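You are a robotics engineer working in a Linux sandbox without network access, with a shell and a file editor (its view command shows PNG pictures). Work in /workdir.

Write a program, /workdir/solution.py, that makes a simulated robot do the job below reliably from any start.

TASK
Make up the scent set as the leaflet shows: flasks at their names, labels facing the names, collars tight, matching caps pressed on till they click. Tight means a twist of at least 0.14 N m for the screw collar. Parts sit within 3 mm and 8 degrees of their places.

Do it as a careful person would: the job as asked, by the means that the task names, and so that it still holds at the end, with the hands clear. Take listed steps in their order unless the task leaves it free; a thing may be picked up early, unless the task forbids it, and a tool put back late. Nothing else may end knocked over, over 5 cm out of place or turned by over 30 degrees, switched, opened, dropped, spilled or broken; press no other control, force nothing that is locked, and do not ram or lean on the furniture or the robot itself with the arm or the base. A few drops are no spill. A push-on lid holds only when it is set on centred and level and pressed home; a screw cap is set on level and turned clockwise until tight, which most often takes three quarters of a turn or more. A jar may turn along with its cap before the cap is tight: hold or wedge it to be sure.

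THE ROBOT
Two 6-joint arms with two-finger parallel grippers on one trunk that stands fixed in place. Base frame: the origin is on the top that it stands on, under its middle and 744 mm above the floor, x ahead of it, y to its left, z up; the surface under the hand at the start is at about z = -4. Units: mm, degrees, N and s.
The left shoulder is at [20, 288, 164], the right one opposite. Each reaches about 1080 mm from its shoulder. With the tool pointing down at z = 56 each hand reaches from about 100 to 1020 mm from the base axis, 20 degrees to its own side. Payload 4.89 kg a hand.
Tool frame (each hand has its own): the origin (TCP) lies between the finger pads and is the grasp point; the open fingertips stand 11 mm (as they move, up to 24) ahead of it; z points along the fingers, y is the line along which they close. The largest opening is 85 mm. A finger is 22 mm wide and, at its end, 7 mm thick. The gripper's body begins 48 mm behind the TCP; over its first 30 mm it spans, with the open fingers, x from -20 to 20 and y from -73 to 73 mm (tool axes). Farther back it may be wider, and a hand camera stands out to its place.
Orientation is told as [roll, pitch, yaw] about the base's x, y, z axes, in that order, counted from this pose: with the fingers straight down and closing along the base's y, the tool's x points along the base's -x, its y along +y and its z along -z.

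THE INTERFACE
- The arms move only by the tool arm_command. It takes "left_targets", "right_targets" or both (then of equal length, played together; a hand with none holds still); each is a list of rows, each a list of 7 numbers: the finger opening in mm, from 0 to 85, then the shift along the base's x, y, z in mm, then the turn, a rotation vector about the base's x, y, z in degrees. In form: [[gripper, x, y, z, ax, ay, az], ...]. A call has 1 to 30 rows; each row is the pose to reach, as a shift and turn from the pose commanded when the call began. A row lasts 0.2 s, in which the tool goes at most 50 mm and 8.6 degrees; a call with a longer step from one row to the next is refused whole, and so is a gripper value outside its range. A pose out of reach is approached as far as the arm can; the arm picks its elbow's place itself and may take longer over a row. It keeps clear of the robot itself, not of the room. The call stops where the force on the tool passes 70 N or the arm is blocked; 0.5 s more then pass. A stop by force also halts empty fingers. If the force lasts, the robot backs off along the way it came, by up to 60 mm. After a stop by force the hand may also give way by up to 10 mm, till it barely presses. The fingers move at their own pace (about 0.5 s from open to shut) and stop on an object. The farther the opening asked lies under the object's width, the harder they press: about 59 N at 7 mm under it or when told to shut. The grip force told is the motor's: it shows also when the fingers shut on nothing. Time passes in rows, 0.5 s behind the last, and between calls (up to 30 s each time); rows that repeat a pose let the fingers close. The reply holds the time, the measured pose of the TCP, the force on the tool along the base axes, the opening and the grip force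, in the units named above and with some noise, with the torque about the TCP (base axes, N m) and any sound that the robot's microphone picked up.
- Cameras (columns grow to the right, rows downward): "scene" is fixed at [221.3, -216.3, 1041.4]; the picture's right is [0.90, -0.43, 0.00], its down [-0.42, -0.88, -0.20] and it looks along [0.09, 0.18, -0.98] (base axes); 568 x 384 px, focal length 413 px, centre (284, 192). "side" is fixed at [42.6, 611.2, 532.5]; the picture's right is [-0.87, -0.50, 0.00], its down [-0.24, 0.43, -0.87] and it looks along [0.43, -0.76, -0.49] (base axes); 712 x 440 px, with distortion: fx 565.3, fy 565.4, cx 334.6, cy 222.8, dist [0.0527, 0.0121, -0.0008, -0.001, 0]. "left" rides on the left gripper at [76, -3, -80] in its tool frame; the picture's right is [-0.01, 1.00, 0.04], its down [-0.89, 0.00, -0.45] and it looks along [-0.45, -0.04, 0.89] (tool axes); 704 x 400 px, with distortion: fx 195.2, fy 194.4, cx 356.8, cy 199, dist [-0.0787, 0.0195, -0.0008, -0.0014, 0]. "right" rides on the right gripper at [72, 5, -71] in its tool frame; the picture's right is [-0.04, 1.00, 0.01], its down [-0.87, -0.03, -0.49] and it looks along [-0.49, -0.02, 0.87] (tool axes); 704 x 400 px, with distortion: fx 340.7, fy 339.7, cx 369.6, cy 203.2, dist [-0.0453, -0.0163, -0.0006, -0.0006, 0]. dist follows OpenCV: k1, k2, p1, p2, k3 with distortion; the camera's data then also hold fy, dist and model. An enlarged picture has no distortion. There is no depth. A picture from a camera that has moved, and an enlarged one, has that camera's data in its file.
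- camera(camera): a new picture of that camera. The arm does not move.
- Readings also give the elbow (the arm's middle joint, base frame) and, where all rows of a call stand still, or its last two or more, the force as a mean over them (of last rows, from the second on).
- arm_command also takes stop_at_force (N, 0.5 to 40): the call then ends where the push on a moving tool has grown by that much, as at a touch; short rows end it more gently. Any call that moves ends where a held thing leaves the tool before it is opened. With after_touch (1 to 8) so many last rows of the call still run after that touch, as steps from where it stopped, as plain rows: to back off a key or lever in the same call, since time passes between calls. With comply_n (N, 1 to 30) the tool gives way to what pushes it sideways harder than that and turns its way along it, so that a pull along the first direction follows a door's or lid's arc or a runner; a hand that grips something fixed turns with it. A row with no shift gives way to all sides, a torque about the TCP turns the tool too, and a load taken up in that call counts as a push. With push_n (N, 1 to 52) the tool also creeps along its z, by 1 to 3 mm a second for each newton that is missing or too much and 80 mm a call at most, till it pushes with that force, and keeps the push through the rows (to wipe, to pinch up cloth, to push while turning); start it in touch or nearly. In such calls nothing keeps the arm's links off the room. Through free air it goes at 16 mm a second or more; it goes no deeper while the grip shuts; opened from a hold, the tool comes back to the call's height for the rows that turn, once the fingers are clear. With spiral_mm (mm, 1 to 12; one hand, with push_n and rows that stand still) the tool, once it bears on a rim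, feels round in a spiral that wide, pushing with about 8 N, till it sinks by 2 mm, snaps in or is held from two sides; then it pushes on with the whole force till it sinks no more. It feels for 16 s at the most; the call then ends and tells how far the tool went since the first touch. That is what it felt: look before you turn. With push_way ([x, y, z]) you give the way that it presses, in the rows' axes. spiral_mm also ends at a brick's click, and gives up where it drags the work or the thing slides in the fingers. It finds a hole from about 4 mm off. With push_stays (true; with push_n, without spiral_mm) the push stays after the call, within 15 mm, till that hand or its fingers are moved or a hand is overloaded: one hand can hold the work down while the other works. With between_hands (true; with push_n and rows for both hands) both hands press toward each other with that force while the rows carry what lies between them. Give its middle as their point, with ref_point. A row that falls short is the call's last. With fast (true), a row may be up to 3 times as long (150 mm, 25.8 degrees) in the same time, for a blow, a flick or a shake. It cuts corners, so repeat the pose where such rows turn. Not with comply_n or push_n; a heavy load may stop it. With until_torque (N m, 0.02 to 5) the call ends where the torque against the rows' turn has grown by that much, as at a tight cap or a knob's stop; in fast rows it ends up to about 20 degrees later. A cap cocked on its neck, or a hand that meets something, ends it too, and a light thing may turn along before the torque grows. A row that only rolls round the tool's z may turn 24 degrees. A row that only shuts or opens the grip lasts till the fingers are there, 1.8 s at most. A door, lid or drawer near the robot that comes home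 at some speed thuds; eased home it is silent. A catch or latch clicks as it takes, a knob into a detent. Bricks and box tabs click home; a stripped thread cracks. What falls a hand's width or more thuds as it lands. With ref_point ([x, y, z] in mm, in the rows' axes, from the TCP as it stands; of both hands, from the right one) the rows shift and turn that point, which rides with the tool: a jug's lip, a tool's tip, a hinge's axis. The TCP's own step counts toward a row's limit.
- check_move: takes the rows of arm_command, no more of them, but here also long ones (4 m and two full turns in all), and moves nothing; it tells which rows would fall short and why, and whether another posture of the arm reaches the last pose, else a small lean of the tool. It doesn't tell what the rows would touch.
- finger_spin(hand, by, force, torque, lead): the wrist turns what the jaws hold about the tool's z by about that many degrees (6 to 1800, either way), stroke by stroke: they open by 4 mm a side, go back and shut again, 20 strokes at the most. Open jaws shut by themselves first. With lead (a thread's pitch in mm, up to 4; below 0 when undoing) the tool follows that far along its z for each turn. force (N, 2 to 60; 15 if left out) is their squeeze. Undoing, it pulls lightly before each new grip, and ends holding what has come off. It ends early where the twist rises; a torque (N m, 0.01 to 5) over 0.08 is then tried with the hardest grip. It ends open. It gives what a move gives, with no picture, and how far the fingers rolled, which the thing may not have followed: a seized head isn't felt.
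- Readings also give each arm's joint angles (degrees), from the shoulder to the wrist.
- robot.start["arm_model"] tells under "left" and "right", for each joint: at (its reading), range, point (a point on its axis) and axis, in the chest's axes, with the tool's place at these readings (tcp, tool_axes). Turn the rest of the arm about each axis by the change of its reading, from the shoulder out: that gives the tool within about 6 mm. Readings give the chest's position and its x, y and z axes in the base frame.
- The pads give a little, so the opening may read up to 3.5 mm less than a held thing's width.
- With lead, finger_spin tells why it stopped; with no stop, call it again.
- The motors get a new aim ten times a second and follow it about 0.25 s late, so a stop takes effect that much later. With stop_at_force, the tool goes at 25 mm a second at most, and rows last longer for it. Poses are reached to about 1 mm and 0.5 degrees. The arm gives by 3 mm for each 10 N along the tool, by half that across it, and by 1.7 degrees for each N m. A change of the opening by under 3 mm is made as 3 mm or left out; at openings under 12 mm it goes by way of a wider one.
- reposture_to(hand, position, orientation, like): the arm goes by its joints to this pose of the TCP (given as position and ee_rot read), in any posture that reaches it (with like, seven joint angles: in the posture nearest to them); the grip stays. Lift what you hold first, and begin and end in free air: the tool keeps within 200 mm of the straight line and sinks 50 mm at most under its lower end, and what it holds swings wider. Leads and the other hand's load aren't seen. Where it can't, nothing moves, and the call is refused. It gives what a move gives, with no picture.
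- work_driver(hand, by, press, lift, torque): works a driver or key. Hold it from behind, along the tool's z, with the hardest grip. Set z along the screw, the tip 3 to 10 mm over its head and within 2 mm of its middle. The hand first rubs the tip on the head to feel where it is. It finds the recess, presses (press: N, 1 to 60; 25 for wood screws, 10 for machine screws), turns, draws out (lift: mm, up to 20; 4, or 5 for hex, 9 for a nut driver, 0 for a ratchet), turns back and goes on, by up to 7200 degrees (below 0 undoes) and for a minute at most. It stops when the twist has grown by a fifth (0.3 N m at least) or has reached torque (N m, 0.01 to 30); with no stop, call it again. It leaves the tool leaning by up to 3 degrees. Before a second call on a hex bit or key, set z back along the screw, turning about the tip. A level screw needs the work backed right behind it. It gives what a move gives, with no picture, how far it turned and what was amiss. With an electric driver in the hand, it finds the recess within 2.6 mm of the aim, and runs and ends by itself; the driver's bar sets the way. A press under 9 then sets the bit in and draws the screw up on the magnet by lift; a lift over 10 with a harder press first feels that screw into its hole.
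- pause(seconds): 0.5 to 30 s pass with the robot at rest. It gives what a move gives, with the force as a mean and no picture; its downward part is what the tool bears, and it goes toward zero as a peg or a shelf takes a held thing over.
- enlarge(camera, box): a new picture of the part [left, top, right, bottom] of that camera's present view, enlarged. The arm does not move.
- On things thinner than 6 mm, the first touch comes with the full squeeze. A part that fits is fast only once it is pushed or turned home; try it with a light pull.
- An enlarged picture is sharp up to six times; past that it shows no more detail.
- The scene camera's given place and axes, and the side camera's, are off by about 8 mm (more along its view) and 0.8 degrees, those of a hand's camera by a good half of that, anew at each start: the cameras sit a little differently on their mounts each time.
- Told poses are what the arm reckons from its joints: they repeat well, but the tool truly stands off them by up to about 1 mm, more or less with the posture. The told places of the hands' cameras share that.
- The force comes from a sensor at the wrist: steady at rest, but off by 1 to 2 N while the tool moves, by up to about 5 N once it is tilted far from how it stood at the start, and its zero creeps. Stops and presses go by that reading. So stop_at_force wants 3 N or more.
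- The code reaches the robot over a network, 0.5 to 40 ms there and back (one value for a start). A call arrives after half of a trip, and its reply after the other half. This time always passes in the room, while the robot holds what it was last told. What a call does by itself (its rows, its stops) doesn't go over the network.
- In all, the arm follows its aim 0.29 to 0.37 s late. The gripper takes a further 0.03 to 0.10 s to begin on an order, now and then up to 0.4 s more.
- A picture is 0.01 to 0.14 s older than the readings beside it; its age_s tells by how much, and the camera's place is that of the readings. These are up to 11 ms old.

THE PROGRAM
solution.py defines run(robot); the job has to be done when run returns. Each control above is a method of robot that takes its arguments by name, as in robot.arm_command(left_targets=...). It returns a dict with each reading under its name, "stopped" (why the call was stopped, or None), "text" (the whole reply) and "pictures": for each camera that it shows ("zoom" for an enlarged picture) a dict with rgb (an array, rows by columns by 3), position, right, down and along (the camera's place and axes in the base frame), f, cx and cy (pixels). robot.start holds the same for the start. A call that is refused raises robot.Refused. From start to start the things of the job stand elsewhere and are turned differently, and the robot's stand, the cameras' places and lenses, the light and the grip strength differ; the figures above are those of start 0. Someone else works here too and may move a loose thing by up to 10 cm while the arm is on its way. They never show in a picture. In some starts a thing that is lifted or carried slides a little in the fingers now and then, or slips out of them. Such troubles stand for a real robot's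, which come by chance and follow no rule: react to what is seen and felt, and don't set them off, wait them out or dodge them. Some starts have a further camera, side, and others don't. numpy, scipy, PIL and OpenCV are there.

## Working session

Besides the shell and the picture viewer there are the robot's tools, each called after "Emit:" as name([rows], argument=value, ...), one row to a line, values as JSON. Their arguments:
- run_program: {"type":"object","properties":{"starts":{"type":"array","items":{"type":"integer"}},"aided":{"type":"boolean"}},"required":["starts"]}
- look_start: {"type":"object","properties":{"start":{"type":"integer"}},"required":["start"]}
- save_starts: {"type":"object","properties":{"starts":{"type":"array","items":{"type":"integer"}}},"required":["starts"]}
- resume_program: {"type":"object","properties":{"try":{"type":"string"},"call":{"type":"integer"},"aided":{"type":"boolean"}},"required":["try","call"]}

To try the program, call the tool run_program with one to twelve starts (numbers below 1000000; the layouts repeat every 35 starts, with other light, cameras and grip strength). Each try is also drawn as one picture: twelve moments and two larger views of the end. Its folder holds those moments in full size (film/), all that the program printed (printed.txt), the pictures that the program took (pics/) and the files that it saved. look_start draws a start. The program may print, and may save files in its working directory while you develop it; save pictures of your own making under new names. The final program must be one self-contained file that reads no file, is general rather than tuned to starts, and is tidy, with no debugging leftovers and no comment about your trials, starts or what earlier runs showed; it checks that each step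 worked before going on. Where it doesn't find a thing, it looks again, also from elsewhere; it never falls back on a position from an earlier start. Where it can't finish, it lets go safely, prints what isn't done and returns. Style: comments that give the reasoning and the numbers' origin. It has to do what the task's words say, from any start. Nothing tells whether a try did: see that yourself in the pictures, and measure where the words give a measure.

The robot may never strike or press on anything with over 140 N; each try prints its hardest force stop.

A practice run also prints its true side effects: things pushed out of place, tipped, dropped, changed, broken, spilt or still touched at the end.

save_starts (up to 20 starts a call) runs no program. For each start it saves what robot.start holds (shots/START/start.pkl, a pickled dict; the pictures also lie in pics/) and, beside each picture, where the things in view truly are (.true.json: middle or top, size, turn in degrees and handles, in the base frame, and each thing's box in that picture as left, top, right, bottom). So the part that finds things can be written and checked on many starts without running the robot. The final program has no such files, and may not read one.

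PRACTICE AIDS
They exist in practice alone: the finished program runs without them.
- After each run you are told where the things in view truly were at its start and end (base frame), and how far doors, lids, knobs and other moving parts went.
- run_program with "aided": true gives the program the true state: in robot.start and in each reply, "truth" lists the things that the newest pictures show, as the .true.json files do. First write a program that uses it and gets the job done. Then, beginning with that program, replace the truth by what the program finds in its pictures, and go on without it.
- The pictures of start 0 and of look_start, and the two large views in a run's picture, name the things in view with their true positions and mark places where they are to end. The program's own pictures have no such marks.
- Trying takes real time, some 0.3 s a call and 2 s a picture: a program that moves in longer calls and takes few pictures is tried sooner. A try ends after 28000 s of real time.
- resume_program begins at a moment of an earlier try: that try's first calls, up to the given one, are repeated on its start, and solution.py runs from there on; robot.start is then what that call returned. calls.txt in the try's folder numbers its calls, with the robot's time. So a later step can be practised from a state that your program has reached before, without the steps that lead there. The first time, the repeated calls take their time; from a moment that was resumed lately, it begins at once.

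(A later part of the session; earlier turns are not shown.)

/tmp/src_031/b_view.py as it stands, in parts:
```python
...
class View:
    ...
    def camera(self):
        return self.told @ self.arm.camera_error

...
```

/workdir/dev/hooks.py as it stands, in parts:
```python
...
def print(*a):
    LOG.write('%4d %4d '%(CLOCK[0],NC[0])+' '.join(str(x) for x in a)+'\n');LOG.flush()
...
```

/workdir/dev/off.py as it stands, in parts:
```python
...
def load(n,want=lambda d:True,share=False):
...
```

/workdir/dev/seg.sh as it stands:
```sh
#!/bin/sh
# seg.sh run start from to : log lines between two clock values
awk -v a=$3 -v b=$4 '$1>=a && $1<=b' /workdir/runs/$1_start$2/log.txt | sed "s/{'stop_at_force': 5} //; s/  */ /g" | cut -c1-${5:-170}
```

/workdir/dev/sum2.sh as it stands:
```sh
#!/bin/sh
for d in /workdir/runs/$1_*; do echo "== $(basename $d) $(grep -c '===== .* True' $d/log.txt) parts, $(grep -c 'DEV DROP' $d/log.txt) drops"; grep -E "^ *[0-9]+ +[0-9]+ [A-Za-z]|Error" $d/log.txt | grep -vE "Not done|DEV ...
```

```bash
cd /workdir && python - <<'E'
import pickle,numpy as np
for v in range(120,140):
    d=pickle.load(open('runs/036_start168/v%03d.pkl'%v,'rb'));T=d['truth'];T=T['things'] if isinstance(T,dict) else T
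    print(v,d['tag'],d['arm']['tool'][:3,3].round(),[(t['name'][:12],np.round(t['centre']).astype(int).tolist()) for t in T if 'centre' in t])
E
sed -n 548,562p runs/036_start168/calls.txt | cut -c1-400; cat runs/036_start168/printed.txt | tail -5; ls runs/036_start168/pics | head -3
```

```text
120 overview [513. 219. 238.] [('rose flask', [303, 138, 53]), ('spray pump', [476, 318, 54]), ('violet flask', [295, 73, 53]), ('spray pump', [470, 269, 54]), ('lime flask', [434, 225, 26]), ('spray pump', [466, 222, 56]), ('amber flask', [194, 307, 33]), ('spray pump', [459, 172, 54]), ('screw collar', [243, -141, 20]), ('pink flask c', [270, -225, 24]), ('screw collar', [468, -55, 20]), ('purple flask', [256, -270, 24]), ('screw collar', [310, -149, 20]), ('green flask ', [350, -114, 24]), ('screw collar', [382, -298, 20]), ('orange flask', [400, -202, 24])]
121 overview [497.  80. 238.] [('rose flask', [303, 138, 53]), ('spray pump', [476, 318, 54]), ('violet flask', [295, 73, 53]), ('spray pump', [470, 269, 54]), ('lime flask', [434, 225, 26]), ('spray pump', [466, 222, 56]), ('amber flask', [194, 307, 33]), ('spray pump', [459, 172, 54]), ('screw collar', [243, -141, 20]), ('pink flask c', [270, -225, 24]), ('screw collar', [468, -55, 20]), ('purple flask', [256, -270, 24]), ('screw collar', [310, -149, 20]), ('green flask ', [350, -114, 24]), ('screw collar', [382, -298, 20]), ('orange flask', [400, -202, 24])]
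122 examine [326. 224. 170.] [('rose flask', [303, 138, 53]), ('spray pump', [476, 318, 54]), ('violet flask', [295, 73, 53]), ('spray pump', [470, 269, 54]), ('lime flask', [434, 225, 26]), ('spray pump', [466, 222, 56]), ('amber flask', [194, 307, 33]), ('spray pump', [459, 172, 54]), ('screw collar', [243, -141, 20]), ('pink flask c', [270, -225, 24]), ('screw collar', [468, -55, 20]), ('purple flask', [256, -270, 24]), ('screw collar', [310, -149, 20]), ('green flask ', [350, -114, 24]), ('screw collar', [382, -298, 20]), ('orange flask', [400, -202, 24])]
123 examine [326. 224. 170.] [('rose flask', [303, 138, 53]), ('spray pump', [476, 318, 54]), ('violet flask', [295, 73, 53]), ('spray pump', [470, 269, 54]), ('lime flask', [434, 225, 26]), ('spray pump', [466, 222, 56]), ('amber flask', [194, 307, 33]), ('spray pump', [459, 172, 54]), ('screw collar', [243, -141, 20]), ('pink flask c', [270, -225, 24]), ('screw collar', [468, -55, 20]), ('purple flask', [256, -270, 24]), ('screw collar', [310, -149, 20]), ('green flask ', [350, -114, 24]), ('screw collar', [382, -298, 20]), ('orange flask', [400, -202, 24])]
124 examine [368. 271. 171.] [('rose flask', [303, 138, 53]), ('spray pump', [476, 318, 54]), ('violet flask', [295, 73, 53]), ('spray pump', [470, 269, 54]), ('lime flask', [434, 225, 26]), ('spray pump', [466, 222, 56]), ('amber flask', [194, 307, 33]), ('spray pump', [459, 172, 54]), ('screw collar', [243, -141, 20]), ('pink flask c', [270, -225, 24]), ('screw collar', [468, -55, 20]), ('purple flask', [256, -270, 24]), ('screw collar', [310, -149, 20]), ('green flask ', [350, -114, 24]), ('screw collar', [382, -298, 20]), ('orange flask', [400, -202, 24])]
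125 examine [368. 271. 171.] [('rose flask', [303, 138, 53]), ('spray pump', [476, 318, 54]), ('violet flask', [295, 73, 53]), ('spray pump', [470, 269, 54]), ('lime flask', [434, 225, 26]), ('spray pump', [466, 222, 56]), ('amber flask', [194, 307, 33]), ('spray pump', [459, 172, 54]), ('screw collar', [243, -141, 20]), ('pink flask c', [270, -225, 24]), ('screw collar', [468, -55, 20]), ('purple flask', [256, -270, 24]), ('screw collar', [310, -149, 20]), ('green flask ', [350, -114, 24]), ('screw collar', [382, -298, 20]), ('orange flask', [400, -202, 24])]
126 examine [368. 227. 150.] [('rose flask', [303, 138, 53]), ('spray pump', [476, 318, 54]), ('violet flask', [295, 73, 53]), ('spray pump', [470, 269, 54]), ('lime flask', [434, 225, 26]), ('spray pump', [466, 222, 56]), ('amber flask', [194, 307, 33]), ('spray pump', [459, 172, 54]), ('screw collar', [243, -141, 20]), ('pink flask c', [270, -225, 24]), ('screw collar', [468, -55, 20]), ('purple flask', [256, -270, 24]), ('screw collar', [310, -149, 20]), ('green flask ', [350, -114, 24]), ('screw collar', [382, -298, 20]), ('orange flask', [400, -202, 24])]
127 examine [368. 227. 150.] [('rose flask', [303, 138, 53]), ('spray pump', [476, 318, 54]), ('violet flask', [295, 73, 53]), ('spray pump', [470, 269, 54]), ('lime flask', [434, 225, 26]), ('spray pump', [466, 222, 56]), ('amber flask', [194, 307, 33]), ('spray pump', [459, 172, 54]), ('screw collar', [243, -141, 20]), ('pink flask c', [270, -225, 24]), ('screw collar', [468, -55, 20]), ('purple flask', [256, -270, 24]), ('screw collar', [310, -149, 20]), ('green flask ', [350, -114, 24]), ('screw collar', [382, -298, 20]), ('orange flask', [400, -202, 24])]
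128 examine [410. 274. 150.] [('rose flask', [303, 138, 53]), ('spray pump', [476, 318, 54]), ('violet flask', [295, 73, 53]), ('spray pump', [470, 269, 54]), ('lime flask', [434, 225, 26]), ('spray pump', [466, 222, 56]), ('amber flask', [194, 307, 33]), ('spray pump', [459, 172, 54]), ('screw collar', [243, -141, 20]), ('pink flask c', [270, -225, 24]), ('screw collar', [468, -55, 20]), ('purple flask', [256, -270, 24]), ('screw collar', [310, -149, 20]), ('green flask ', [350, -114, 24]), ('screw collar', [382, -298, 20]), ('orange flask', [400, -202, 24])]
129 examine [410. 274. 150.] [('rose flask', [303, 138, 53]), ('spray pump', [476, 318, 54]), ('violet flask', [295, 73, 53]), ('spray pump', [470, 269, 54]), ('lime flask', [434, 225, 26]), ('spray pump', [466, 222, 56]), ('amber flask', [194, 307, 33]), ('spray pump', [459, 172, 54]), ('screw collar', [243, -141, 20]), ('pink flask c', [270, -225, 24]), ('screw collar', [468, -55, 20]), ('purple flask', [256, -270, 24]), ('screw collar', [310, -149, 20]), ('green flask ', [350, -114, 24]), ('screw collar', [382, -298, 20]), ('orange flask', [400, -202, 24])]
130 pick [405. 236. 115.] [('rose flask', [303, 138, 53]), ('spray pump', [476, 318, 54]), ('violet flask', [295, 73, 53]), ('spray pump', [470, 269, 54]), ('lime flask', [434, 225, 26]), ('spray pump', [466, 222, 56]), ('amber flask', [194, 307, 33]), ('spray pump', [459, 172, 54]), ('screw collar', [243, -141, 20]), ('pink flask c', [270, -225, 24]), ('screw collar', [468, -55, 20]), ('purple flask', [256, -270, 24]), ('screw collar', [310, -149, 20]), ('green flask ', [350, -114, 24]), ('screw collar', [382, -298, 20]), ('orange flask', [400, -202, 24])]
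131 pick [413. 232.  38.] [('rose flask', [303, 138, 53]), ('spray pump', [476, 318, 54]), ('violet flask', [295, 73, 53]), ('spray pump', [470, 269, 54]), ('lime flask', [434, 226, 26]), ('spray pump', [466, 222, 56]), ('amber flask', [194, 307, 33]), ('spray pump', [459, 172, 54]), ('screw collar', [243, -141, 20]), ('pink flask c', [270, -225, 24]), ('screw collar', [468, -55, 20]), ('purple flask', [256, -270, 24]), ('screw collar', [310, -149, 20]), ('green flask ', [350, -114, 24]), ('screw collar', [382, -298, 20]), ('orange flask', [400, -202, 24])]
132 examine [324. 269. 160.] [('rose flask', [98, 176, 43]), ('spray pump', [494, 318, 77]), ('violet flask', [97, 110, 43]), ('spray pump', [481, 264, 54]), ('lime flask', [369, 267, 26]), ('spray pump', [474, 216, 54]), ('amber flask', [194, 307, 33]), ('spray pump', [469, 169, 54]), ('screw collar', [107, -121, 9]), ('pink flask c', [83, -191, 12]), ('screw collar', [145, -32, 9]), ('purple flask', [2, -208, 12]), ('screw collar', [133, -120, 11]), ('green flask ', [129, -78, 12]), ('screw collar', [43, -272, 9]), ('orange flask', [126, -220, 14])]
133 examine [324. 269. 160.] [('rose flask', [98, 176, 43]), ('spray pump', [494, 318, 77]), ('violet flask', [97, 110, 43]), ('spray pump', [481, 264, 54]), ('lime flask', [369, 267, 26]), ('spray pump', [474, 216, 54]), ('amber flask', [194, 307, 33]), ('spray pump', [469, 169, 54]), ('screw collar', [107, -121, 9]), ('pink flask c', [83, -191, 12]), ('screw collar', [145, -32, 9]), ('purple flask', [2, -208, 12]), ('screw collar', [133, -120, 11]), ('green flask ', [129, -78, 12]), ('screw collar', [43, -272, 9]), ('orange flask', [126, -220, 14])]
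134 examine [366. 316. 160.] [('rose flask', [98, 176, 43]), ('spray pump', [494, 318, 77]), ('violet flask', [97, 110, 43]), ('spray pump', [481, 264, 54]), ('lime flask', [369, 267, 26]), ('spray pump', [474, 216, 54]), ('amber flask', [194, 307, 33]), ('spray pump', [469, 169, 54]), ('screw collar', [107, -121, 9]), ('pink flask c', [83, -191, 12]), ('screw collar', [145, -32, 9]), ('purple flask', [2, -208, 12]), ('screw collar', [133, -120, 11]), ('green flask ', [129, -78, 12]), ('screw collar', [43, -272, 9]), ('orange flask', [126, -220, 14])]
135 examine [366. 316. 160.] [('rose flask', [98, 176, 43]), ('spray pump', [494, 318, 77]), ('violet flask', [97, 110, 43]), ('spray pump', [481, 264, 54]), ('lime flask', [369, 267, 26]), ('spray pump', [474, 216, 54]), ('amber flask', [194, 307, 33]), ('spray pump', [469, 169, 54]), ('screw collar', [107, -121, 9]), ('pink flask c', [83, -191, 12]), ('screw collar', [145, -32, 9]), ('purple flask', [2, -208, 12]), ('screw collar', [133, -120, 11]), ('green flask ', [129, -78, 12]), ('screw collar', [43, -272, 9]), ('orange flask', [126, -220, 14])]
136 pick [377. 222. 114.] [('rose flask', [98, 176, 43]), ('spray pump', [494, 318, 77]), ('violet flask', [97, 110, 43]), ('spray pump', [481, 264, 54]), ('lime flask', [369, 267, 26]), ('spray pump', [474, 216, 54]), ('amber flask', [194, 307, 33]), ('spray pump', [469, 169, 54]), ('screw collar', [107, -121, 9]), ('pink flask c', [83, -191, 12]), ('screw collar', [145, -32, 9]), ('purple flask', [2, -208, 12]), ('screw collar', [133, -120, 11]), ('green flask ', [129, -78, 12]), ('screw collar', [43, -272, 9]), ('orange flask', [126, -220, 14])]
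137 pick [372. 248.  36.] [('rose flask', [98, 176, 43]), ('spray pump', [494, 318, 77]), ('violet flask', [97, 110, 43]), ('spray pump', [481, 264, 54]), ('lime flask', [369, 267, 26]), ('spray pump', [474, 216, 54]), ('amber flask', [194, 307, 33]), ('spray pump', [469, 169, 54]), ('screw collar', [107, -121, 9]), ('pink flask c', [83, -191, 12]), ('screw collar', [145, -32, 9]), ('purple flask', [2, -208, 12]), ('screw collar', [133, -120, 11]), ('green flask ', [129, -78, 12]), ('screw collar', [43, -272, 9]), ('orange flask', [126, -220, 14])]
138 examine [370.  47. 174.] [('rose flask', [98, 176, 43]), ('spray pump', [494, 318, 77]), ('violet flask', [97, 110, 43]), ('spray pump', [481, 264, 54]), ('lime flask', [410, 27, 44]), ('spray pump', [474, 216, 54]), ('amber flask', [194, 307, 33]), ('spray pump', [469, 169, 54]), ('screw collar', [107, -121, 9]), ('pink flask c', [83, -191, 12]), ('screw collar', [145, -32, 9]), ('purple flask', [2, -208, 12]), ('screw collar', [133, -120, 11]), ('green flask ', [129, -78, 12]), ('screw collar', [43, -272, 9]), ('orange flask', [126, -220, 14])]
139 examine [370.  47. 174.] [('rose flask', [98, 176, 43]), ('spray pump', [494, 318, 77]), ('violet flask', [97, 110, 43]), ('spray pump', [481, 264, 54]), ('lime flask', [410, 27, 44]), ('spray pump', [474, 216, 54]), ('amber flask', [194, 307, 33]), ('spray pump', [469, 169, 54]), ('screw collar', [107, -121, 9]), ('pink flask c', [83, -191, 12]), ('screw collar', [145, -32, 9]), ('purple flask', [2, -208, 12]), ('screw collar', [133, -120, 11]), ('green flask ', [129, -78, 12]), ('screw collar', [43, -272, 9]), ('orange flask', [126, -220, 14])]
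548 576.9 s check_move
549 576.9 s check_move
550 576.9 s check_move
551 578.0 s arm_command
552 578.0 s check_move
553 581.6 s arm_command
554 581.7 s enlarge
555 586.6 s arm_command
556 588.3 s arm_command
557 588.3 s enlarge
558 588.4 s check_move
559 592.8 s arm_command
560 596.3 s arm_command
561 598.6 s arm_command
562 599.7 s arm_command
000_left.json
000_left.png
000_right.json
```

```bash
cd /workdir && dev/seg.sh 036 165 200 600 190; cat dev/show.py
```

```text
 202 205 identify flask rose [44, 46] [316.6 245.2 16.9] 0.83 [338.3 261.9 15.2] h-51.4 t88.5
 207 210 plan [297.6 229.2 23.8] y-142 l57 cost 8.6 span 31 -> [383.4 -4.5 53.4] y-63 l32 False
 213 214 flask v48 0.72 d[0.1 0.9 0.0] r[-0.0 0.0 0.7]
 218 215 > [298.5, 228.5, 58.7] F [1.6, 1.3, 0.4] w 44.6 {'stopped': 'touch'}
 218 215 rose flask: the hand met something on its way down to the flask
 248 259 identify flask rose [56, 58] [317.3 245.2 15.9] 0.84 [337.0 262.4 16.4] h-50.4 t89.5
 253 264 plan [328.5 255.6 28.0] y39 l15 cost 0.0 span 31 -> [315.4 230.9 28.3] y-101 l14 False
 263 271 pick v61 0.77 d[-0.0 -0.6 0.0]
 263 271 pick w 31.7 held [-13.2 -0.1 8.8]
 277 276 > [315.7, 231.1, 28.6] F [0.9, 0.2, 0.6] w 31.7 {'stopped': 'touch'}
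 289 289 identify flask rose [62, 64] [318.4 247.1 16.9] 0.84 [314.2 220.4 15.4] h169.5 t89.1
 294 294 plan [323.7 270.4 26.3] y80 l44 cost 0.7 span 31 -> [386.2 8.2 52.1] y-79 l45 False
 303 299 flask v66 0.70 d[-0.4 -0.6 0.0] r[-0.0 -0.0 -0.2]
 310 302 pick v67 0.63 d[ 0.9 -0.9 0.9]
 310 302 pick w 31.7 held [30.1 -0.7 44.2]
 325 307 > [386.5, 8.1, 53.4] F [-0.3, -0.8, 2.8] w 31.7 {'stopped': 'touch'}
 336 320 identify flask rose [68, 70] [387.7 -2.0 27.7] 0.88 [388.1 -0.8 1.1] h10.9 t0.4
 340 324 plan [388.1 -0.6 51.3] y11 l0 cost 0.0 span 31 -> [282.9 95.6 105.7] y-96 l0 True
 353 331 pick v73 0.95 d[0.4 0.2 0.0]
 353 331 pick w 31.7 held [ 0.5 -0.0 50.6]
 358 334 see_in_hand v74 0.91 d[0.1 0.4 0.0] r[-0.1 -0.1 -0.0]
 364 336 > [282.4, 95.1, 61.0] F [0.5, 0.3, 1.1] w 31.7 {'stopped': 'touch'}
 364 336 feel flask try 0 gap 0.5 
 371 343 see_fitted v75 0.90 d[0.1 0.2 0.0] r[0.0 0.0 1.0]
 371 343 inspect [0.1 0.2 0.0]
 371 343 finish ===== flask 0 True real 440
 376 353 identify flask violet [76, 78] [268.8 189.0 34.5] 0.85 [270.9 188.6 1.1] h64.1 t0.4
 381 357 plan [270.8 188.8 51.3] y-26 l0 cost 0.1 span 31 -> [275.9 32.5 105.7] y-6 l0 True
 392 364 pick v81 0.92 d[ 0.2 0.3 -0.0]
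 392 364 pick w 31.7 held [ 0.2 0.2 50.2]
 395 367 see_in_hand v82 0.95 d[0.1 0.0 0.6] r[-0.2 -0.1 -0.0]
 401 369 > [276.3, 32.6, 60.7] F [1.0, -0.3, 0.9] w 31.7 {'stopped': 'touch'}
 401 369 feel flask try 0 gap -0.0 
 406 376 see_fitted v83 0.96 d[0.1 0.0 0.0] r[ 0.0 0.0 -0.8]
 406 376 inspect [0.1 0.0 0.0]
 406 376 finish ===== flask 1 True real 483
 411 386 identify flask lime [84, 86] [350.0 179.2 34.5] 0.77 [347.8 180.8 1.5] h29.1 t0.4
 418 390 plan [347.6 180.8 51.6] y-61 l0 cost 0.0 span 31 -> [269.0 -30.4 105.7] y-96 l0 True
 428 397 pick v89 0.85 d[ 0.2 -0.2 0.0]
 428 397 pick w 31.7 held [-0.1 -0.0 50.1]
 432 399 lime flask: DEV DROP at [334.2 145.5 181.0]
 443 410 match_tray 90 [272.7 1.3 24.9] h-6.0 t0.0 0.85
 459 444 identify flask lime [97, 99] [347.6 180.8 28.3] 0.37 [366.8 170.2 32.5] h55.8 t87.5
 472 454 identify flask lime [101, 103] [388.1 156.7 34.5] 0.70 [373.2 162.4 18.2] h68.6 t90.7
 483 461 plan [383.2 158.5 29.5] y-21 l15 cost 0.0 span 31 -> [314.2 253.3 28.1] y-81 l16 False
 488 465 flask v105 0.79 d[-0.4 0.3 0.0] r[ 0.0 -0.0 0.3]
 494 468 pick v106 0.78 d[ 1.0 -0.2 -0.3]
 494 468 pick w 31.7 held [13.8 0.2 7.9]
 499 470 > {} [312.7, 259.0, 98.4] F [-0.2, -0.3, 0.4] w 31.7 {'heard': 'thud'}
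 502 471 > [314.7, 253.6, 50.7] F [0.9, -0.7, 2.1] w 31.7 {'stopped': 'touch'}
 513 484 identify flask lime [107, 109] [317.2 238.2 39.4] 0.84 [314.2 263.9 36.8] h9.6 t91.7
 519 507 plan [323.7 212.4 44.8] y-84 l57 cost 0.0 span 31 -> [340.4 183.6 53.1] y13 l35 False
 524 511 flask v111 0.78 d[-0.1 0.6 0.0] r[-0.0 0.0 -0.2]
 532 514 pick v112 0.78 d[0.5 0.9 0.5]
 532 514 pick w 31.7 held [22.1 0.6 49.1]
 544 518 > [340.8, 183.1, 71.3] F [1.4, 0.3, 0.8] w 31.7 {'stopped': 'touch'}
 554 531 identify flask lime [113, 115] [350.3 185.9 45.2] 0.77 [352.5 185.0 16.8] h14.7 t4.7
 560 535 plan [355.8 184.4 67.6] y15 l2 cost 0.0 span 31 -> [269.5 -29.4 106.5] y-96 l4 True
 571 542 pick v118 0.86 d[ 0.3 -0.2 -0.0]
 571 542 pick w 31.7 held [ 3.5 -0.2 50.5]
 576 545 see_in_hand v119 0.87 d[0.3 0.4 0.3] r[-0.2 0.4 0.0]
 576 545 tray v119 0.32 d[ 2.0 -0.3 0.0] r[ 0.0 0.0 -0.3]
 576 545 lime flask: the tray is no longer where it was
 587 549 > [356.4, 184.5, 67.6] F [0.7, -0.4, 1.3] w 31.7 {'stopped': 'touch'}
"""show.py run start:v,v,v start:v ... [crop]: the held part (or whole view)"""
exec(open('/workdir/dev/off.py').read())
ims=[];run=int(sys.argv[1])
for a in sys.argv[2:]:
    s,ns=a.split(':');ns=eval('['+ns+']')
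    for v in load((run,int(s)),lambda d:d['n'] in ns):
        if v.tag in('pick','line_up','is_down'):
            c=v.project(apply(v.arm.tool,[0,0,28]));k=400/(75*v.pixels_per_mm(apply(v.arm.tool,[0,0,20])))
            im=cv2.warpAffine(v.raw[...,::-1],np.array([[-k,0,170+c[0]*k],[0,-k,200+c[1]*k]]),(340,400),flags=cv2.INTER_CUBIC)
            cv2.putText(im,'%s:%d'%(s,v.n),(2,12),0,.42,(0,255,255),1);ims.append(im)
        else: ims.append(cv2.resize(draw(v,txt='%s:%d'%(s,v.n)),None,fx=.7,fy=.7,interpolation=cv2.INTER_AREA))
mont(ims,'dev/m1.png',max(1,1750//max(i.shape[1] for i in ims)))
```

```bash
cd /workdir && python dev/show.py 36 168:126,127,128,129 165:101,102,103,104 && echo ok
```

```text
ok
```

View /workdir/dev/m1.png

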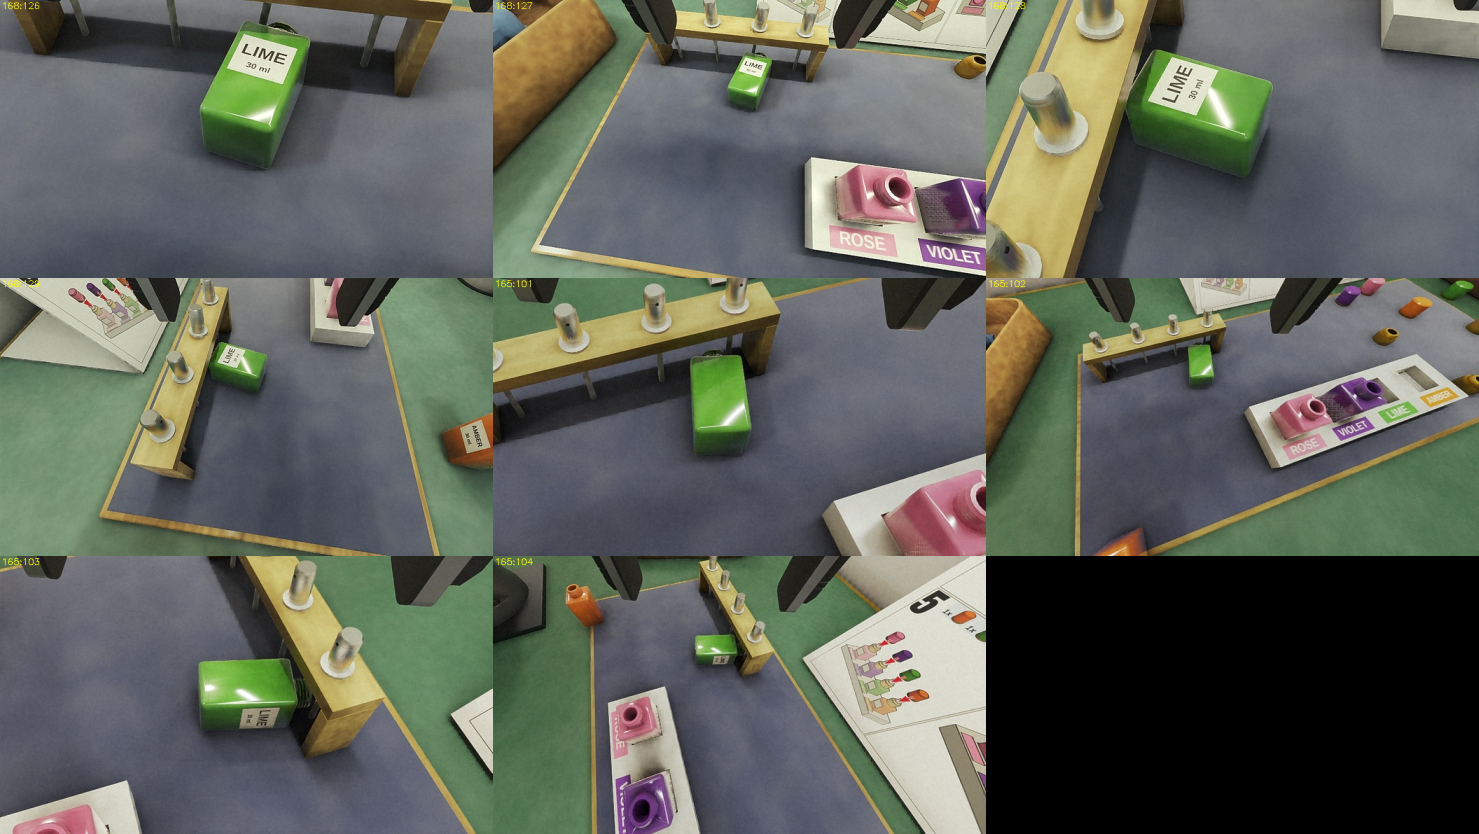

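```bash
cd /workdir && cat > solution.py <<'E'
def run(robot):
    def T(r):
        t=r.get('truth'); t=t['things'] if isinstance(t,dict) else t
        return [(x['name'][:8],[round(v) for v in x['centre']]) for x in t if 'centre' in x and ('pump' in x['name'] or 'rose' in x['name'])]
    r=robot.arm_command(left_targets=[[0,0,0,4*(i+1),0,0,0] for i in range(15)],stop_at_force=3)
    print('feel3',r['left_position'],r['left_force'],r['stopped'],T(robot.camera(camera='scene')))
    z=r['left_position'][2]
    r=robot.arm_command(left_targets=[[0,0,0,-2*(i+1),0,0,0] for i in range(int((z-45)/2))])
    for i in range(14):
        r=robot.arm_command(left_targets=[[0,0,0,4,0,0,0]]*3)
        print(r['left_position'],r['left_force'],r['left_ft_torque'])
    print(T(robot.camera(camera='scene')))
E
```

```text
(no output)
```

Emit:
resume_program(try="036_start168", call=557, aided=true)

```text
start 168: the program ran to its end; ended at 609 s after 18 calls; force stops 0; side effects: sc lime is still touched; picture: runs/037_start168/film.png
truly, at the start (base frame, mm): rose flask middle [357.0, 313.0, 44.0], turned 165.0 degrees; spray pump middle [476.0, 318.0, 54.0], turned -96.0 degrees; violet flask middle [290.0, 236.0, 44.0], turned -116.0 degrees; spray pump middle [470.0, 269.0, 54.0], turned 39.0 degrees; lime flask middle [370.0, 227.0, 44.0], turned -61.0 degrees; spray pump middle [465.0, 221.0, 54.0], turned 97.0 degrees; amber flask middle [194.0, 307.0, 33.0], turned 78.0 degrees; spray pump middle [459.0, 172.0, 54.0], turned 129.0 degrees; screw collar middle [243.0, -141.0, 20.0], turned -96.0 degrees; pink flask cap middle [270.0, -225.0, 24.0], turned 90.0 degrees; screw collar middle [468.0, -55.0, 20.0], turned -174.0 degrees; purple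 flask cap middle [256.0, -270.0, 24.0], turned -81.0 degrees; screw collar middle [310.0, -149.0, 20.0], turned -96.0 degrees; green flask cap middle [350.0, -114.0, 24.0], turned -132.0 degrees; screw collar middle [382.0, -298.0, 20.0], turned -177.0 degrees; orange flask cap middle [400.0, -202.0, 24.0], turned 93.0 degrees
truly, at the end (base frame, mm): rose flask middle [300.0, 137.0, 67.0], turned -98.0 degrees; spray pump middle [474.0, 313.0, 101.0], turned -98.0 degrees; violet flask middle [291.0, 72.0, 67.0], turned -98.0 degrees; spray pump middle [468.0, 265.0, 101.0], turned 38.0 degrees; lime flask middle [432.0, 225.0, 87.0], turned -109.0 degrees; spray pump middle [462.0, 218.0, 104.0], turned 100.0 degrees; amber flask middle [194.0, 307.0, 33.0], turned 78.0 degrees; spray pump middle [454.0, 168.0, 101.0], turned 127.0 degrees; screw collar middle [242.0, -142.0, 29.0], turned -98.0 degrees; pink flask cap middle [265.0, -226.0, 41.0], turned 88.0 degrees; screw collar middle [464.0, -60.0, 75.0], turned -176.0 degrees; purple flask cap middle [251.0, -270.0, 39.0], turned -83.0 degrees; screw collar middle [308.0, -151.0, 44.0], turned -98.0 degrees; green flask cap middle [346.0, -117.0, 55.0], turned -133.0 degrees; screw collar middle [374.0, -301.0, 62.0], turned -178.0 degrees; orange flask cap middle [392.0, -205.0, 68.0], turned 91.0 degrees
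feel3 [412.7, 232.4, 53.8] [-1.1, -1.4, -1.7] stopped in row 6 (left hand): the force on the tool changed by as much as was asked; the commanded pose now lies on the row's line, as far along as the tool got [('rose fla', [303, 138, 53]), ('spray pu', [476, 318, 54]), ('spray pu', [470, 269, 54]), ('spray pu', [466, 223, 57]), ('spray pu', [459, 172, 54])]
[412.5, 232.2, 49.8] [-0.2, 0.1, -1.6] [-0.07, -0.02, -0.05]
[412.3, 232.4, 53.4] [-0.8, -1.5, -2.0] [0.0, -0.04, -0.08]
[412.1, 232.3, 55.8] [-1.5, -1.4, -6.0] [0.08, 0.09, -0.12]
[412.2, 232.1, 56.7] [-3.1, -0.7, -15.5] [0.23, 0.39, -0.14]
[411.5, 232.1, 59.8] [-2.5, -1.7, -16.4] [0.32, 0.47, -0.14]
[411.1, 231.9, 65.9] [-4.4, -2.9, -17.5] [0.32, 0.47, -0.23]
[410.5, 231.9, 72.2] [-3.8, -3.8, -17.7] [0.31, 0.48, -0.25]
[410.7, 231.6, 76.2] [-4.6, -3.9, -17.7] [0.32, 0.56, -0.29]
[410.6, 231.5, 79.5] [-5.1, -5.0, -17.7] [0.3, 0.58, -0.38]
[410.7, 231.6, 84.5] [-4.4, -2.8, -18.6] [0.26, 0.47, -0.26]
[410.3, 232.0, 87.7] [-4.5, -4.5, -18.3] [0.33, 0.54, -0.31]
[410.4, 231.6, 92.0] [-4.7, -4.5, -18.5] [0.38, 0.47, -0.28]
[410.4, 232.0, 95.7] [-4.6, -4.8, -18.9] [0.37, 0.51, -0.28]
[410.7, 231.8, 99.8] [-4.5, -5.6, -18.1] [0.4, 0.53, -0.29]
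[('rose fla', [300, 137, 67]), ('spray pu', [474, 313, 101]), ('spray pu', [468, 265, 101]), ('spray pu', [462, 218, 104]), ('spray pu', [454, 168, 101])]
```

```bash
cd /workdir && cat src/*.py > solution.py; cat > dev/moved.py <<'E'
"""moved.py run start: between which views did the collars/caps/pumps move"""
import pickle,numpy as np,glob,sys
for s in sys.argv[2:]:
  prev=None
  for f in sorted(glob.glob('/workdir/runs/%s_start%s/v*.pkl'%(sys.argv[1],s))):
    d=pickle.load(open(f,'rb'));T=d['truth']
    if not T: continue
    T=T['things'] if isinstance(T,dict) else T
    cur=[(t['name'],np.array(t['centre'])) for t in T if 'centre' in t]
    if prev:
        m=[]
        for n,c in cur:
            o=[p for k,p in prev if k==n]
            if o and len(o)>=sum(k==n for k,_ in cur):
                e=min((c-p for p in o),key=np.linalg.norm)
                if np.linalg.norm(e)>2.5:m.append((n[:9],e.round().astype(int).tolist()))
        if len(m)>1: print(s,f[-8:-4],d['tag'],len(m),m[:4])
    prev=cur
E
python dev/moved.py 036 166 167 169 170 171 172 173; python dev/moved.py 035 164 165 166 167 168 169 170 171 172 173
```

```text
169 v414 examine 14 [('rose flas', [4, 0, 0]), ('spray pum', [117, -52, -53]), ('violet fl', [4, 0, 0]), ('spray pum', [3, 1, 0])]
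164 v378 examine 2 [('spray pum', [2, -1, -2]), ('spray pum', [24, 172, -51])]
169 v317 overview 2 [('spray pum', [20, 85, -57]), ('spray pum', [-26, -120, -35])]
```

```bash
cd /workdir && dev/sum2.sh 036 22 | awk '/start166|start169|start170|start171|start173/{p=1} /start165|start167|start168|start172/{p=0} p'
```

```text
== 036_start166 6 parts, 6 drops
658  violet pump: the left hand can't get at the pump
734  lime pump: the left hand can't get at the pump
885  violet pump: the hand met something on its way down to the pump
917  violet pump: the left hand can't get at the pump
939  lime pump: the left hand can't get at the pump
979  violet pump: the right hand can't get at the pump
1004  lime pump: the right hand can't get at the pump
1072  violet pump: the hand met something on its way down to the pump
1104  violet pump: the left hand can't get at the pump
1130  lime pump: the left hand can't get at the pump
1147  VERDICT [('spray pump', 1, [5.0, 65.0, 1.0], 0), ('spray pump', 2, [-4.0, -62.0, 1.0
== 036_start169 7 parts, 6 drops
799  lime pump: the hand met something on its way down to the pump
898  lime pump: the left arm fell short of its aim
1140  lime pump: the hand met something on its way down to the pump
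1416  lime pump: the pump has shifted
1617  amber pump: the left hand gets no grasp that will fit the pump
1941  amber pump: the hand met something on its way down to the pump
2158  VERDICT [('spray pump', 2, [8.0, 65.0, 0.0], 0)] worst 65.3 tray moved d[2.9 0.8 0.0
== 036_start170 8 parts, 6 drops
189  violet flask: the flask is not seen in its place
256  violet flask: the left arm stopped in row 5 (left hand): the held thing left the tool
968  rose pump: the left arm fell short of its aim
== 036_start171 6 parts, 4 drops
330  violet flask: the hand met something on its way down to the flask
372  violet flask: the left hand can't get at the flask
802  violet flask: the right hand can't get at the flask
845  violet flask: the left hand can't get at the flask
964  rose pump: the left hand can't get at the pump
1062  lime pump: the left hand can't get at the pump
1327  VERDICT [('violet flask', 1, [-134.0, 232.0, -20.0], 0), ('spray pump', 1, [-5.0, 64
== 036_start173 7 parts, 6 drops
946  lime pump: the left hand can't get at the pump
1041  lime pump: the hand met something on its way down to the pump
1254  lime pump: the left hand can't get at the pump
1291  lime pump: the right hand can't get at the pump
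1334  lime pump: the left hand can't get at the pump
1348  VERDICT [('spray pump', 2, [2.0, -64.0, 1.0], 0)] worst 63.5 tray moved d[0.1 0.1 0.
```

```bash
cd /workdir && dev/seg.sh 036 169 740 1960 150 | grep -v "identify pump pale.* 0\.[0-4][0-9] \[" | cut -c1-150
```

```text
 740 703 pick v163 0.86 d[ 1.6 0.2 -1.5]
 740 703 pick w 12.2 held [54.9 0.4 67.0]
 742 704 > {} [351.0, 37.6, 216.0] F [0.3, 1.0, 0.3] w 21.7 {'heard': 'thud'}
 744 705 lime pump: DEV DROP at [351.0 37.2 216.1]
 756 716 match_tray 164 [ 284.4 -144.5 28.5] h-6.3 t0.0 0.76
 779 760 identify pump pale [175, 177] [357.0 68.7 5.5] 0.72 [393.1 110.8 18.0] h-41.2 t96.9
 790 764 plan [337.1 46.9 29.7] y-131 l44 cost 7.3 span 12 -> [ 260.5 -169.4 195.4] y-21 l53 True
 794 768 pump v179 0.73 d[0.3 0.2 0.0] r[-0.0 0.0 0.1]
 799 769 > [337.3, 46.8, 45.9] F [0.1, 1.3, 0.7] w 25.5 {'stopped': 'touch'}
 799 769 lime pump: the hand met something on its way down to the pump
 810 779 match_tray 180 [ 284.7 -144.4 28.5] h-6.2 t0.0 0.75
 826 813 identify pump pale [187, 189] [352.7 64.6 10.6] 0.76 [393.2 110.3 18.2] h-41.2 t96.8
 832 820 plan [365.6 78.9 29.0] y49 l0 cost 0.0 span 12 -> [305.9 133.6 27.8] y109 l7 False
 839 824 pump v191 0.76 d[-0.7 0.2 0.0]
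 845 827 pick v192 0.58 d[-2.1 0.4 -0.0]
 845 827 pick w 8.0 held [-44.0 0.3 10.9]
 855 831 > [305.9, 133.8, 29.1] F [-0.2, -0.1, 1.5] w 7.6 {'stopped': 'touch'}
 869 844 identify pump pale [193, 195] [311.9 115.3 12.8] 0.70 [294.2 170.9 18.0] h18.6 t96.6
 880 848 plan [322.0 88.5 27.3] y-71 l57 cost 0.0 span 12 -> [ 263.1 -170.2 197.7] y-21 l40 True
 888 852 pump v197 0.81 d[-0.5 0.3 0.0] r[-0.0 -0.0 0.3]
 895 855 pick v198 0.68 d[ 0.3 -0.7 0.5]
 895 855 pick w 11.8 held [40.0 -1.1 78.7]
 898 856 > {} [398.4, -93.5, 221.6] F [-0.5, -0.6, 0.2] w 11.8 {'left hand out of reach, approached as far as the arm can': 'row 11 (row 11: the arm w
 898 856 lime pump: the left arm fell short of its aim
 899 857 > {} [398.2, -94.0, 221.3] F [-0.6, -0.4, 0.1] w 11.8 {'left hand out of reach, approached as far as the arm can': 'row 1 (row 1: the arm wou
 900 858 > {} [398.2, -94.0, 221.2] F [-0.6, -0.4, 0.2] w 23.2 {'heard': 'thud'}
 933 893 match_tray 199 [ 284.9 -144.6 28.5] h-6.3 t0.0 0.77
 950 927 identify pump pale [206, 208] [313.8 112.7 10.9] 0.00 None
 958 937 identify pump pale [210, 212] [388.7 -58.3 5.5] 0.73 [365.4 -2.2 12.1] h21.7 t90.9
 965 942 plan [394.2 -74.6 30.7] y-68 l15 cost 0.0 span 12 -> [319.1 98.3 32.1] y-68 l14 False
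 970 946 pump v214 0.66 d[-0.0 0.8 0.0] r[-0.0 -0.0 0.3]
 976 949 pick v215 0.79 d[ 0.4 -0.2 0.1]
 976 949 pick w 11.8 held [70.7 -0.1 38.2]
 985 953 > [319.3, 98.1, 30.7] F [-0.4, -0.5, 1.5] w 11.8 {'stopped': 'touch'}
 995 966 identify pump pale [216, 218] [313.3 113.0 11.0] 0.70 [292.0 168.2 18.7] h21.8 t98.2
1007 970 plan [324.2 87.7 26.1] y-68 l57 cost 0.0 span 12 -> [ 263.0 -170.4 197.2] y-21 l41 True
1014 974 pump v220 0.80 d[-0.8 1.3 0.0]
1021 977 pick v221 0.55 d[ 1.0 -1.1 1.5]
1021 977 pick w 11.8 held [42.0 -1.6 78.3]
1024 978 > {} [402.8, -108.8, 214.4] F [-1.0, 0.1, 0.1] w 11.8 {'left hand out of reach, approached as far as the arm can': 'row 9 (row 9: the arm wou
1024 978 lime pump: the left arm fell short of its aim
1025 979 > {} [403.0, -108.8, 214.3] F [-0.9, 0.1, 0.3] w 11.8 {'left hand out of reach, approached as far as the arm can': 'row 1 (row 1: the arm wou
1026 980 > {} [403.1, -108.7, 214.3] F [-1.0, 0.1, 0.3] w 23.2 {'heard': 'thud'}
1058 1014 match_tray 222 [ 284.7 -144.7 28.5] h-6.3 t0.0 0.76
1075 1048 identify pump pale [229, 231] [314.7 111.4 9.9] 0.00 None
1083 1058 identify pump pale [233, 235] [385.2 -61.0 5.5] 0.68 [367.9 -5.7 18.7] h16.8 t97.5
1094 1063 plan [380.0 -45.5 28.6] y-73 l0 cost 1.8 span 12 -> [361.7 109.4 27.5] y-93 l8 False
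1098 1067 pump v237 0.81 d[-0.1 0.5 0.0]
1104 1070 pick v238 0.74 d[ 0.4 0.7 -0.0]
1104 1070 pick w 7.6 held [42.2 0.5 10.2]
1113 1074 > [361.0, 109.2, 29.3] F [-0.4, -0.1, 1.5] w 7.6 {'stopped': 'touch'}
1123 1087 identify pump pale [239, 241] [360.4 87.9 13.7] 0.74 [368.1 147.9 19.5] h-12.9 t97.5
1130 1091 plan [349.2 65.2 30.4] y-103 l44 cost 0.1 span 12 -> [ 260.8 -169.6 195.1] y-21 l53 True
1135 1095 pump v243 0.60 d[-0.2 -0.3 0.0] r[-0.0 -0.0 -0.1]
1140 1096 > [349.5, 65.5, 38.4] F [-0.4, 0.4, 0.2] w 25.8 {'stopped': 'touch'}
1140 1096 lime pump: the hand met something on its way down to the pump
1151 1106 match_tray 244 [ 284.8 -144.7 28.5] h-6.2 t0.0 0.75
1166 1140 identify pump pale [251, 253] [354.5 88.2 11.5] 0.73 [367.9 148.0 19.4] h-13.0 t97.7
1172 1145 plan [358.5 107.5 29.0] y-103 l0 cost 0.0 span 12 -> [292.1 106.4 27.3] y17 l8 False
1175 1149 pump v255 0.80 d[ 0.3 -0.2 0.0] r[-0.0 0.0 0.3]
1181 1152 pick v256 0.79 d[-0.1 0.7 0.0]
1181 1152 pick w 7.6 held [41.2 0.8 9.7]
1193 1156 > [293.2, 106.5, 29.0] F [0.1, 0.0, 1.5] w 7.6 {'stopped': 'touch'}
1204 1169 identify pump pale [257, 259] [314.3 113.8 14.0] 0.72 [258.3 94.2 18.8] h104.5 t97.3
1215 1173 plan [342.4 115.9 27.4] y15 l57 cost 0.0 span 12 -> [ 263.0 -170.5 197.4] y-21 l40 True
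1221 1177 pump v261 0.72 d[-0.7 -0.3 0.0]
1226 1178 > [342.4, 116.2, 55.9] F [-0.8, -0.7, 2.8] w 25.5 {'stopped': 'touch'}
1226 1178 lime pump: the hand met something on its way down to the pump
1239 1188 match_tray 262 [ 285.1 -144.0 28.5] h-6.3 t0.0 0.77
1256 1222 identify pump pale [269, 271] [317.7 109.6 10.9] 0.68 [258.3 94.3 18.9] h104.6 t97.5
1267 1227 plan [298.6 104.8 28.7] y-165 l0 cost 0.0 span 12 -> [359.2 110.1 27.4] y95 l8 False
1277 1232 pump v273 0.75 d[-0.4 -0.3 0.0] r[-0.0 0.0 -0.2]
1283 1235 pick v274 0.76 d[-0.4 0.1 -0.0]
1283 1235 pick w 8.0 held [-41.9 -0.2 9.8]
1298 1240 > [359.3, 110.0, 29.3] F [0.0, -0.1, 2.0] w 7.6 {'stopped': 'touch'}
1310 1253 identify pump pale [275, 277] [361.3 88.5 14.1] 0.71 [357.2 149.2 18.9] h3.8 t97.7
1321 1258 plan [359.3 117.1 30.8] y94 l30 cost 0.0 span 12 -> [350.1 130.7 28.4] y94 l38 False
1331 1263 pump v279 0.76 d[ 0.4 -0.3 0.0] r[ 0.0 -0.0 -0.9]
1337 1266 pick v280 0.69 d[ 0.3 -0.7 0.2]
1337 1266 pick w 8.0 held [-33.7 -0.1 -5.8]
1345 1270 > [350.1, 130.9, 29.5] F [0.1, 0.0, 2.8] w 8.0 {'stopped': 'touch'}
1358 1283 identify pump pale [281, 283] [352.4 99.4 13.5] 0.72 [348.9 160.9 18.9] h3.4 t97.4
1370 1288 plan [353.4 84.7 31.0] y-87 l15 cost 0.0 span 12 -> [352.9 87.0 34.0] y-87 l8 False
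1376 1292 pump v285 0.80 d[-0.1 0.0 0.0] r[ 0.0 -0.0 0.3]
1382 1295 pick v286 0.75 d[0.3 0.3 0.1]
1382 1295 pick w 11.8 held [70.6 -0.0 31.5]
1391 1299 > [353.3, 86.9, 33.1] F [-0.2, 0.3, 1.6] w 11.8 {'stopped': 'touch'}
1402 1312 identify pump pale [287, 289] [352.6 99.2 11.4] 0.67 [347.5 160.0 22.3] h3.4 t98.4
1413 1317 plan [352.0 84.2 33.0] y93 l15 cost 0.0 span 12 -> [391.1 105.1 33.9] y-7 l7 False
1416 1321 pump v291 0.67 d[ 1.2 -2.6 0.0] r[-0.0 -0.0 0.2]
1416 1321 lime pump: the pump has shifted
1430 1331 match_tray 292 [ 285.0 -143.7 28.5] h-6.3 t0.0 0.75
1446 1365 identify pump pale [299, 301] [352.6 104.5 5.5] 0.73 [349.4 159.0 18.6] h3.2 t97.3
1453 1370 plan [351.7 117.3 28.8] y93 l0 cost 0.0 span 12 -> [295.4 102.0 27.6] y-147 l7 False
1457 1374 pump v303 0.74 d[-0.5 -0.0 0.0] r[-0.0 0.0 0.1]
1463 1377 pick v304 0.59 d[-3.0 -0.2 0.0]
1463 1377 pick w 8.0 held [-45.3 -0.2 10.3]
1478 1382 > [295.8, 101.8, 29.2] F [-0.2, 0.2, 1.4] w 7.6 {'stopped': 'touch'}
1490 1395 identify pump pale [305, 307] [310.9 111.9 13.3] 0.67 [263.3 80.8 19.6] h123.9 t98.1
1501 1400 plan [330.7 126.1 31.0] y34 l30 cost 0.0 span 12 -> [320.3 98.3 35.0] y-66 l22 False
1505 1404 pump v309 0.74 d[-0.6 -0.6 0.0] r[-0.0 -0.0 -0.3]
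1511 1407 pick v310 0.61 d[ 1.2 -0.7 0.7]
1511 1407 pick w 11.8 held [66.1 -0.6 51.0]
1524 1411 > [320.3, 98.4, 34.2] F [-0.4, 0.2, 1.9] w 11.8 {'stopped': 'touch'}
1534 1424 identify pump pale [311, 313] [312.4 115.2 11.5] 0.71 [288.6 170.1 18.8] h24.3 t97.2
1545 1429 plan [305.7 132.1 29.1] y-66 l0 cost 3.7 span 12 -> [394.6 105.2 27.7] y174 l7 False
1551 1433 pump v315 0.83 d[-0.3 0.2 0.0] r[0.0 0.0 0.1]
1557 1436 pick v316 0.81 d[0.5 0.6 0.0]
1557 1436 pick w 8.0 held [42.3 0.5 10.2]
1568 1440 > [395.0, 105.1, 29.2] F [-0.1, -0.1, 2.1] w 7.6 {'stopped': 'touch'}
1582 1453 identify pump pale [317, 319] [373.9 106.6 13.6] 0.71 [433.7 101.6 19.2] h-95.5 t98.0
1593 1460 plan [392.3 105.6 28.5] y-5 l0 cost 0.0 span 12 -> [339.3 112.6 27.1] y95 l8 False
1598 1464 pump v321 0.62 d[ 0.2 -0.4 0.0] r[ 0.0 0.0 -0.3]
1604 1467 pick v322 0.64 d[-2.2 0.5 0.0]
1604 1467 pick w 7.6 held [-43.6 0.7 8.9]
1614 1471 > [339.6, 112.4, 29.3] F [0.2, -0.1, 2.0] w 7.6 {'stopped': 'touch'}
1617 1473 amber pump: the left hand gets no grasp that will fit the pump
1630 1483 match_tray 323 [ 285.0 -144.1 28.5] h-6.3 t0.0 0.76
1645 1517 identify pump pale [330, 332] [340.6 92.6 14.5] 0.73 [352.1 149.0 19.3] h-12.1 t97.7
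1652 1522 plan [336.1 74.5 31.0] y-102 l15 cost 0.0 span 12 -> [319.1 102.7 34.0] y-62 l7 False
1656 1526 pump v334 0.75 d[0.0 0.1 0.0] r[-0.0 -0.0 0.2]
1662 1529 pick v335 0.81 d[-0.1 0.3 -0.0]
1662 1529 pick w 11.8 held [70.8 -0.0 31.8]
1671 1533 > [318.5, 102.2, 33.7] F [-0.3, 0.2, 1.9] w 11.8 {'stopped': 'touch'}
1681 1546 identify pump pale [336, 338] [312.9 113.5 11.4] 0.69 [285.8 165.3 18.9] h28.1 t98.3
1692 1551 plan [324.0 93.7 30.0] y-62 l30 cost 0.0 span 12 -> [321.4 98.6 34.9] y-62 l22 False
1698 1555 pump v340 0.79 d[-1.1 1.1 0.0]
1704 1558 pick v341 0.60 d[ 1.6 -0.6 0.9]
1704 1558 pick w 11.8 held [66.0 -1.4 51.6]
1713 1562 > [321.1, 98.9, 33.9] F [-1.0, -0.1, 2.2] w 11.8 {'stopped': 'touch'}
1723 1575 identify pump pale [342, 344] [311.4 114.8 10.4] 0.70 [283.5 167.1 19.7] h29.4 t98.5
1734 1582 plan [303.8 131.0 28.2] y119 l0 cost 2.9 span 12 -> [395.0 106.7 26.7] y-1 l9 False
1738 1586 pump v346 0.71 d[-0.5 0.2 0.0]
1744 1589 pick v347 0.69 d[-0.8 0.4 -0.0]
1744 1589 pick w 8.0 held [-42.3 0.3 8.6]
1755 1593 > [395.2, 106.6, 29.3] F [-0.4, 0.2, 2.2] w 7.6 {'stopped': 'touch'}
1764 1606 identify pump pale [348, 350] [374.0 106.8 14.4] 0.68 [434.2 106.2 19.9] h-90.7 t97.8
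1780 1629 plan [352.9 107.2 31.7] y-1 l30 cost 0.0 span 12 -> [371.2 65.2 34.9] y-1 l22 False
1785 1633 pump v352 0.80 d[ 0.4 -0.4 0.0]
1791 1636 pick v353 0.77 d[ 0.4 -0.1 -0.2]
1791 1636 pick w 11.8 held [-64.0 0.2 50.6]
1796 1639 > [370.8, 65.1, 88.6] F [-0.6, 0.2, 1.3] w 11.8 {'stopped': 'touch'}
1799 1641 amber pump: the left hand gets no grasp that will fit the pump
1811 1654 match_tray 354 [ 284.5 -142.7 29.0] h-6.5 t0.0 0.74
1839 1698 identify pump pale [365, 367] [420.4 75.1 6.1] 0.55 [477.5 62.4 18.7] h-91.3 t98.8
1855 1704 identify pump pale [365, 367, 369] [420.4 75.1 6.1] 0.55 [477.7 62.0 18.1] h-92.4 t97.3
1875 1714 identify pump pale [371, 373] [245.9 89.1 6.1] 0.00 None
1883 1724 identify pump pale [375, 377] [328.2 72.1 6.1] 0.00 None
1891 1734 identify pump pale [379, 381] [267.3 210.1 6.1] 0.00 None
1898 1744 identify pump pale [383, 385] [423.8 196.7 6.1] 0.00 None
1901 1748 match_tray 387 [ 284.0 -144.5 29.0] h-6.5 t0.0 0.76
1917 1782 identify pump pale [394, 396] [415.3 73.9 6.1] 0.65 [478.1 61.7 18.3] h-92.5 t97.1
1930 1795 plan [393.2 65.5 29.7] y-2 l44 cost 1.0 span 12 -> [ 294.4 -239.8 195.9] y8 l53 True
1941 1800 > [393.4, 65.9, 53.2] F [-1.0, 0.1, 1.5] w 26.2 {'stopped': 'stopped in row 24 (right hand): the arm was blocked (forearm on something outsi
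1941 1800 amber pump: the hand met something on its way down to the pump
1943 1801 > {} [328.7, 68.1, 169.4] F [-0.1, 0.2, 1.9] w 26.2 {'hardest press of base, trunk or arm so far': '76 N', 'stops so far': 1}
1948 1804 > {} [519.7, -300.6, 419.6] F [0.7, 0.8, 0.6] w 25.8 {'hardest press of base, trunk or arm so far': '76 N', 'stops so far': 1}
1949 1805 > {} [519.7, -300.6, 419.5] F [0.7, 0.8, 0.7] w 0.0 {'hardest press of base, trunk or arm so far': '76 N', 'stops so far': 1}
1950 1806 > {} [519.7, -300.6, 419.5] F [0.5, 0.7, 0.6] w 85.1 {'hardest press of base, trunk or arm so far': '76 N', 'stops so far': 1}
1954 1809 > {} [323.8, -143.1, 238.5] F [2.1, 0.9, 1.1] w 85.1 {'hardest press of base, trunk or arm so far': '76 N', 'stops so far': 1}
1954 1810 match_tray 399 [ 284.2 -142.9 29.0] h-6.5 t0.0 0.75
1955 1813 > {} [282.3, -195.3, 238.1] F [0.8, 1.1, 1.5] w 85.1 {'hardest press of base, trunk or arm so far': '76 N', 'stops so far': 1}
1957 1817 > {} [266.4, -334.2, 238.8] F [0.9, 1.3, 0.8] w 85.1 {'hardest press of base, trunk or arm so far': '76 N', 'stops so far': 1}
1958 1821 > {} [250.2, -472.5, 238.2] F [0.2, 2.0, 0.9] w 85.1 {'hardest press of base, trunk or arm so far': '76 N', 'stops so far': 1}
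```

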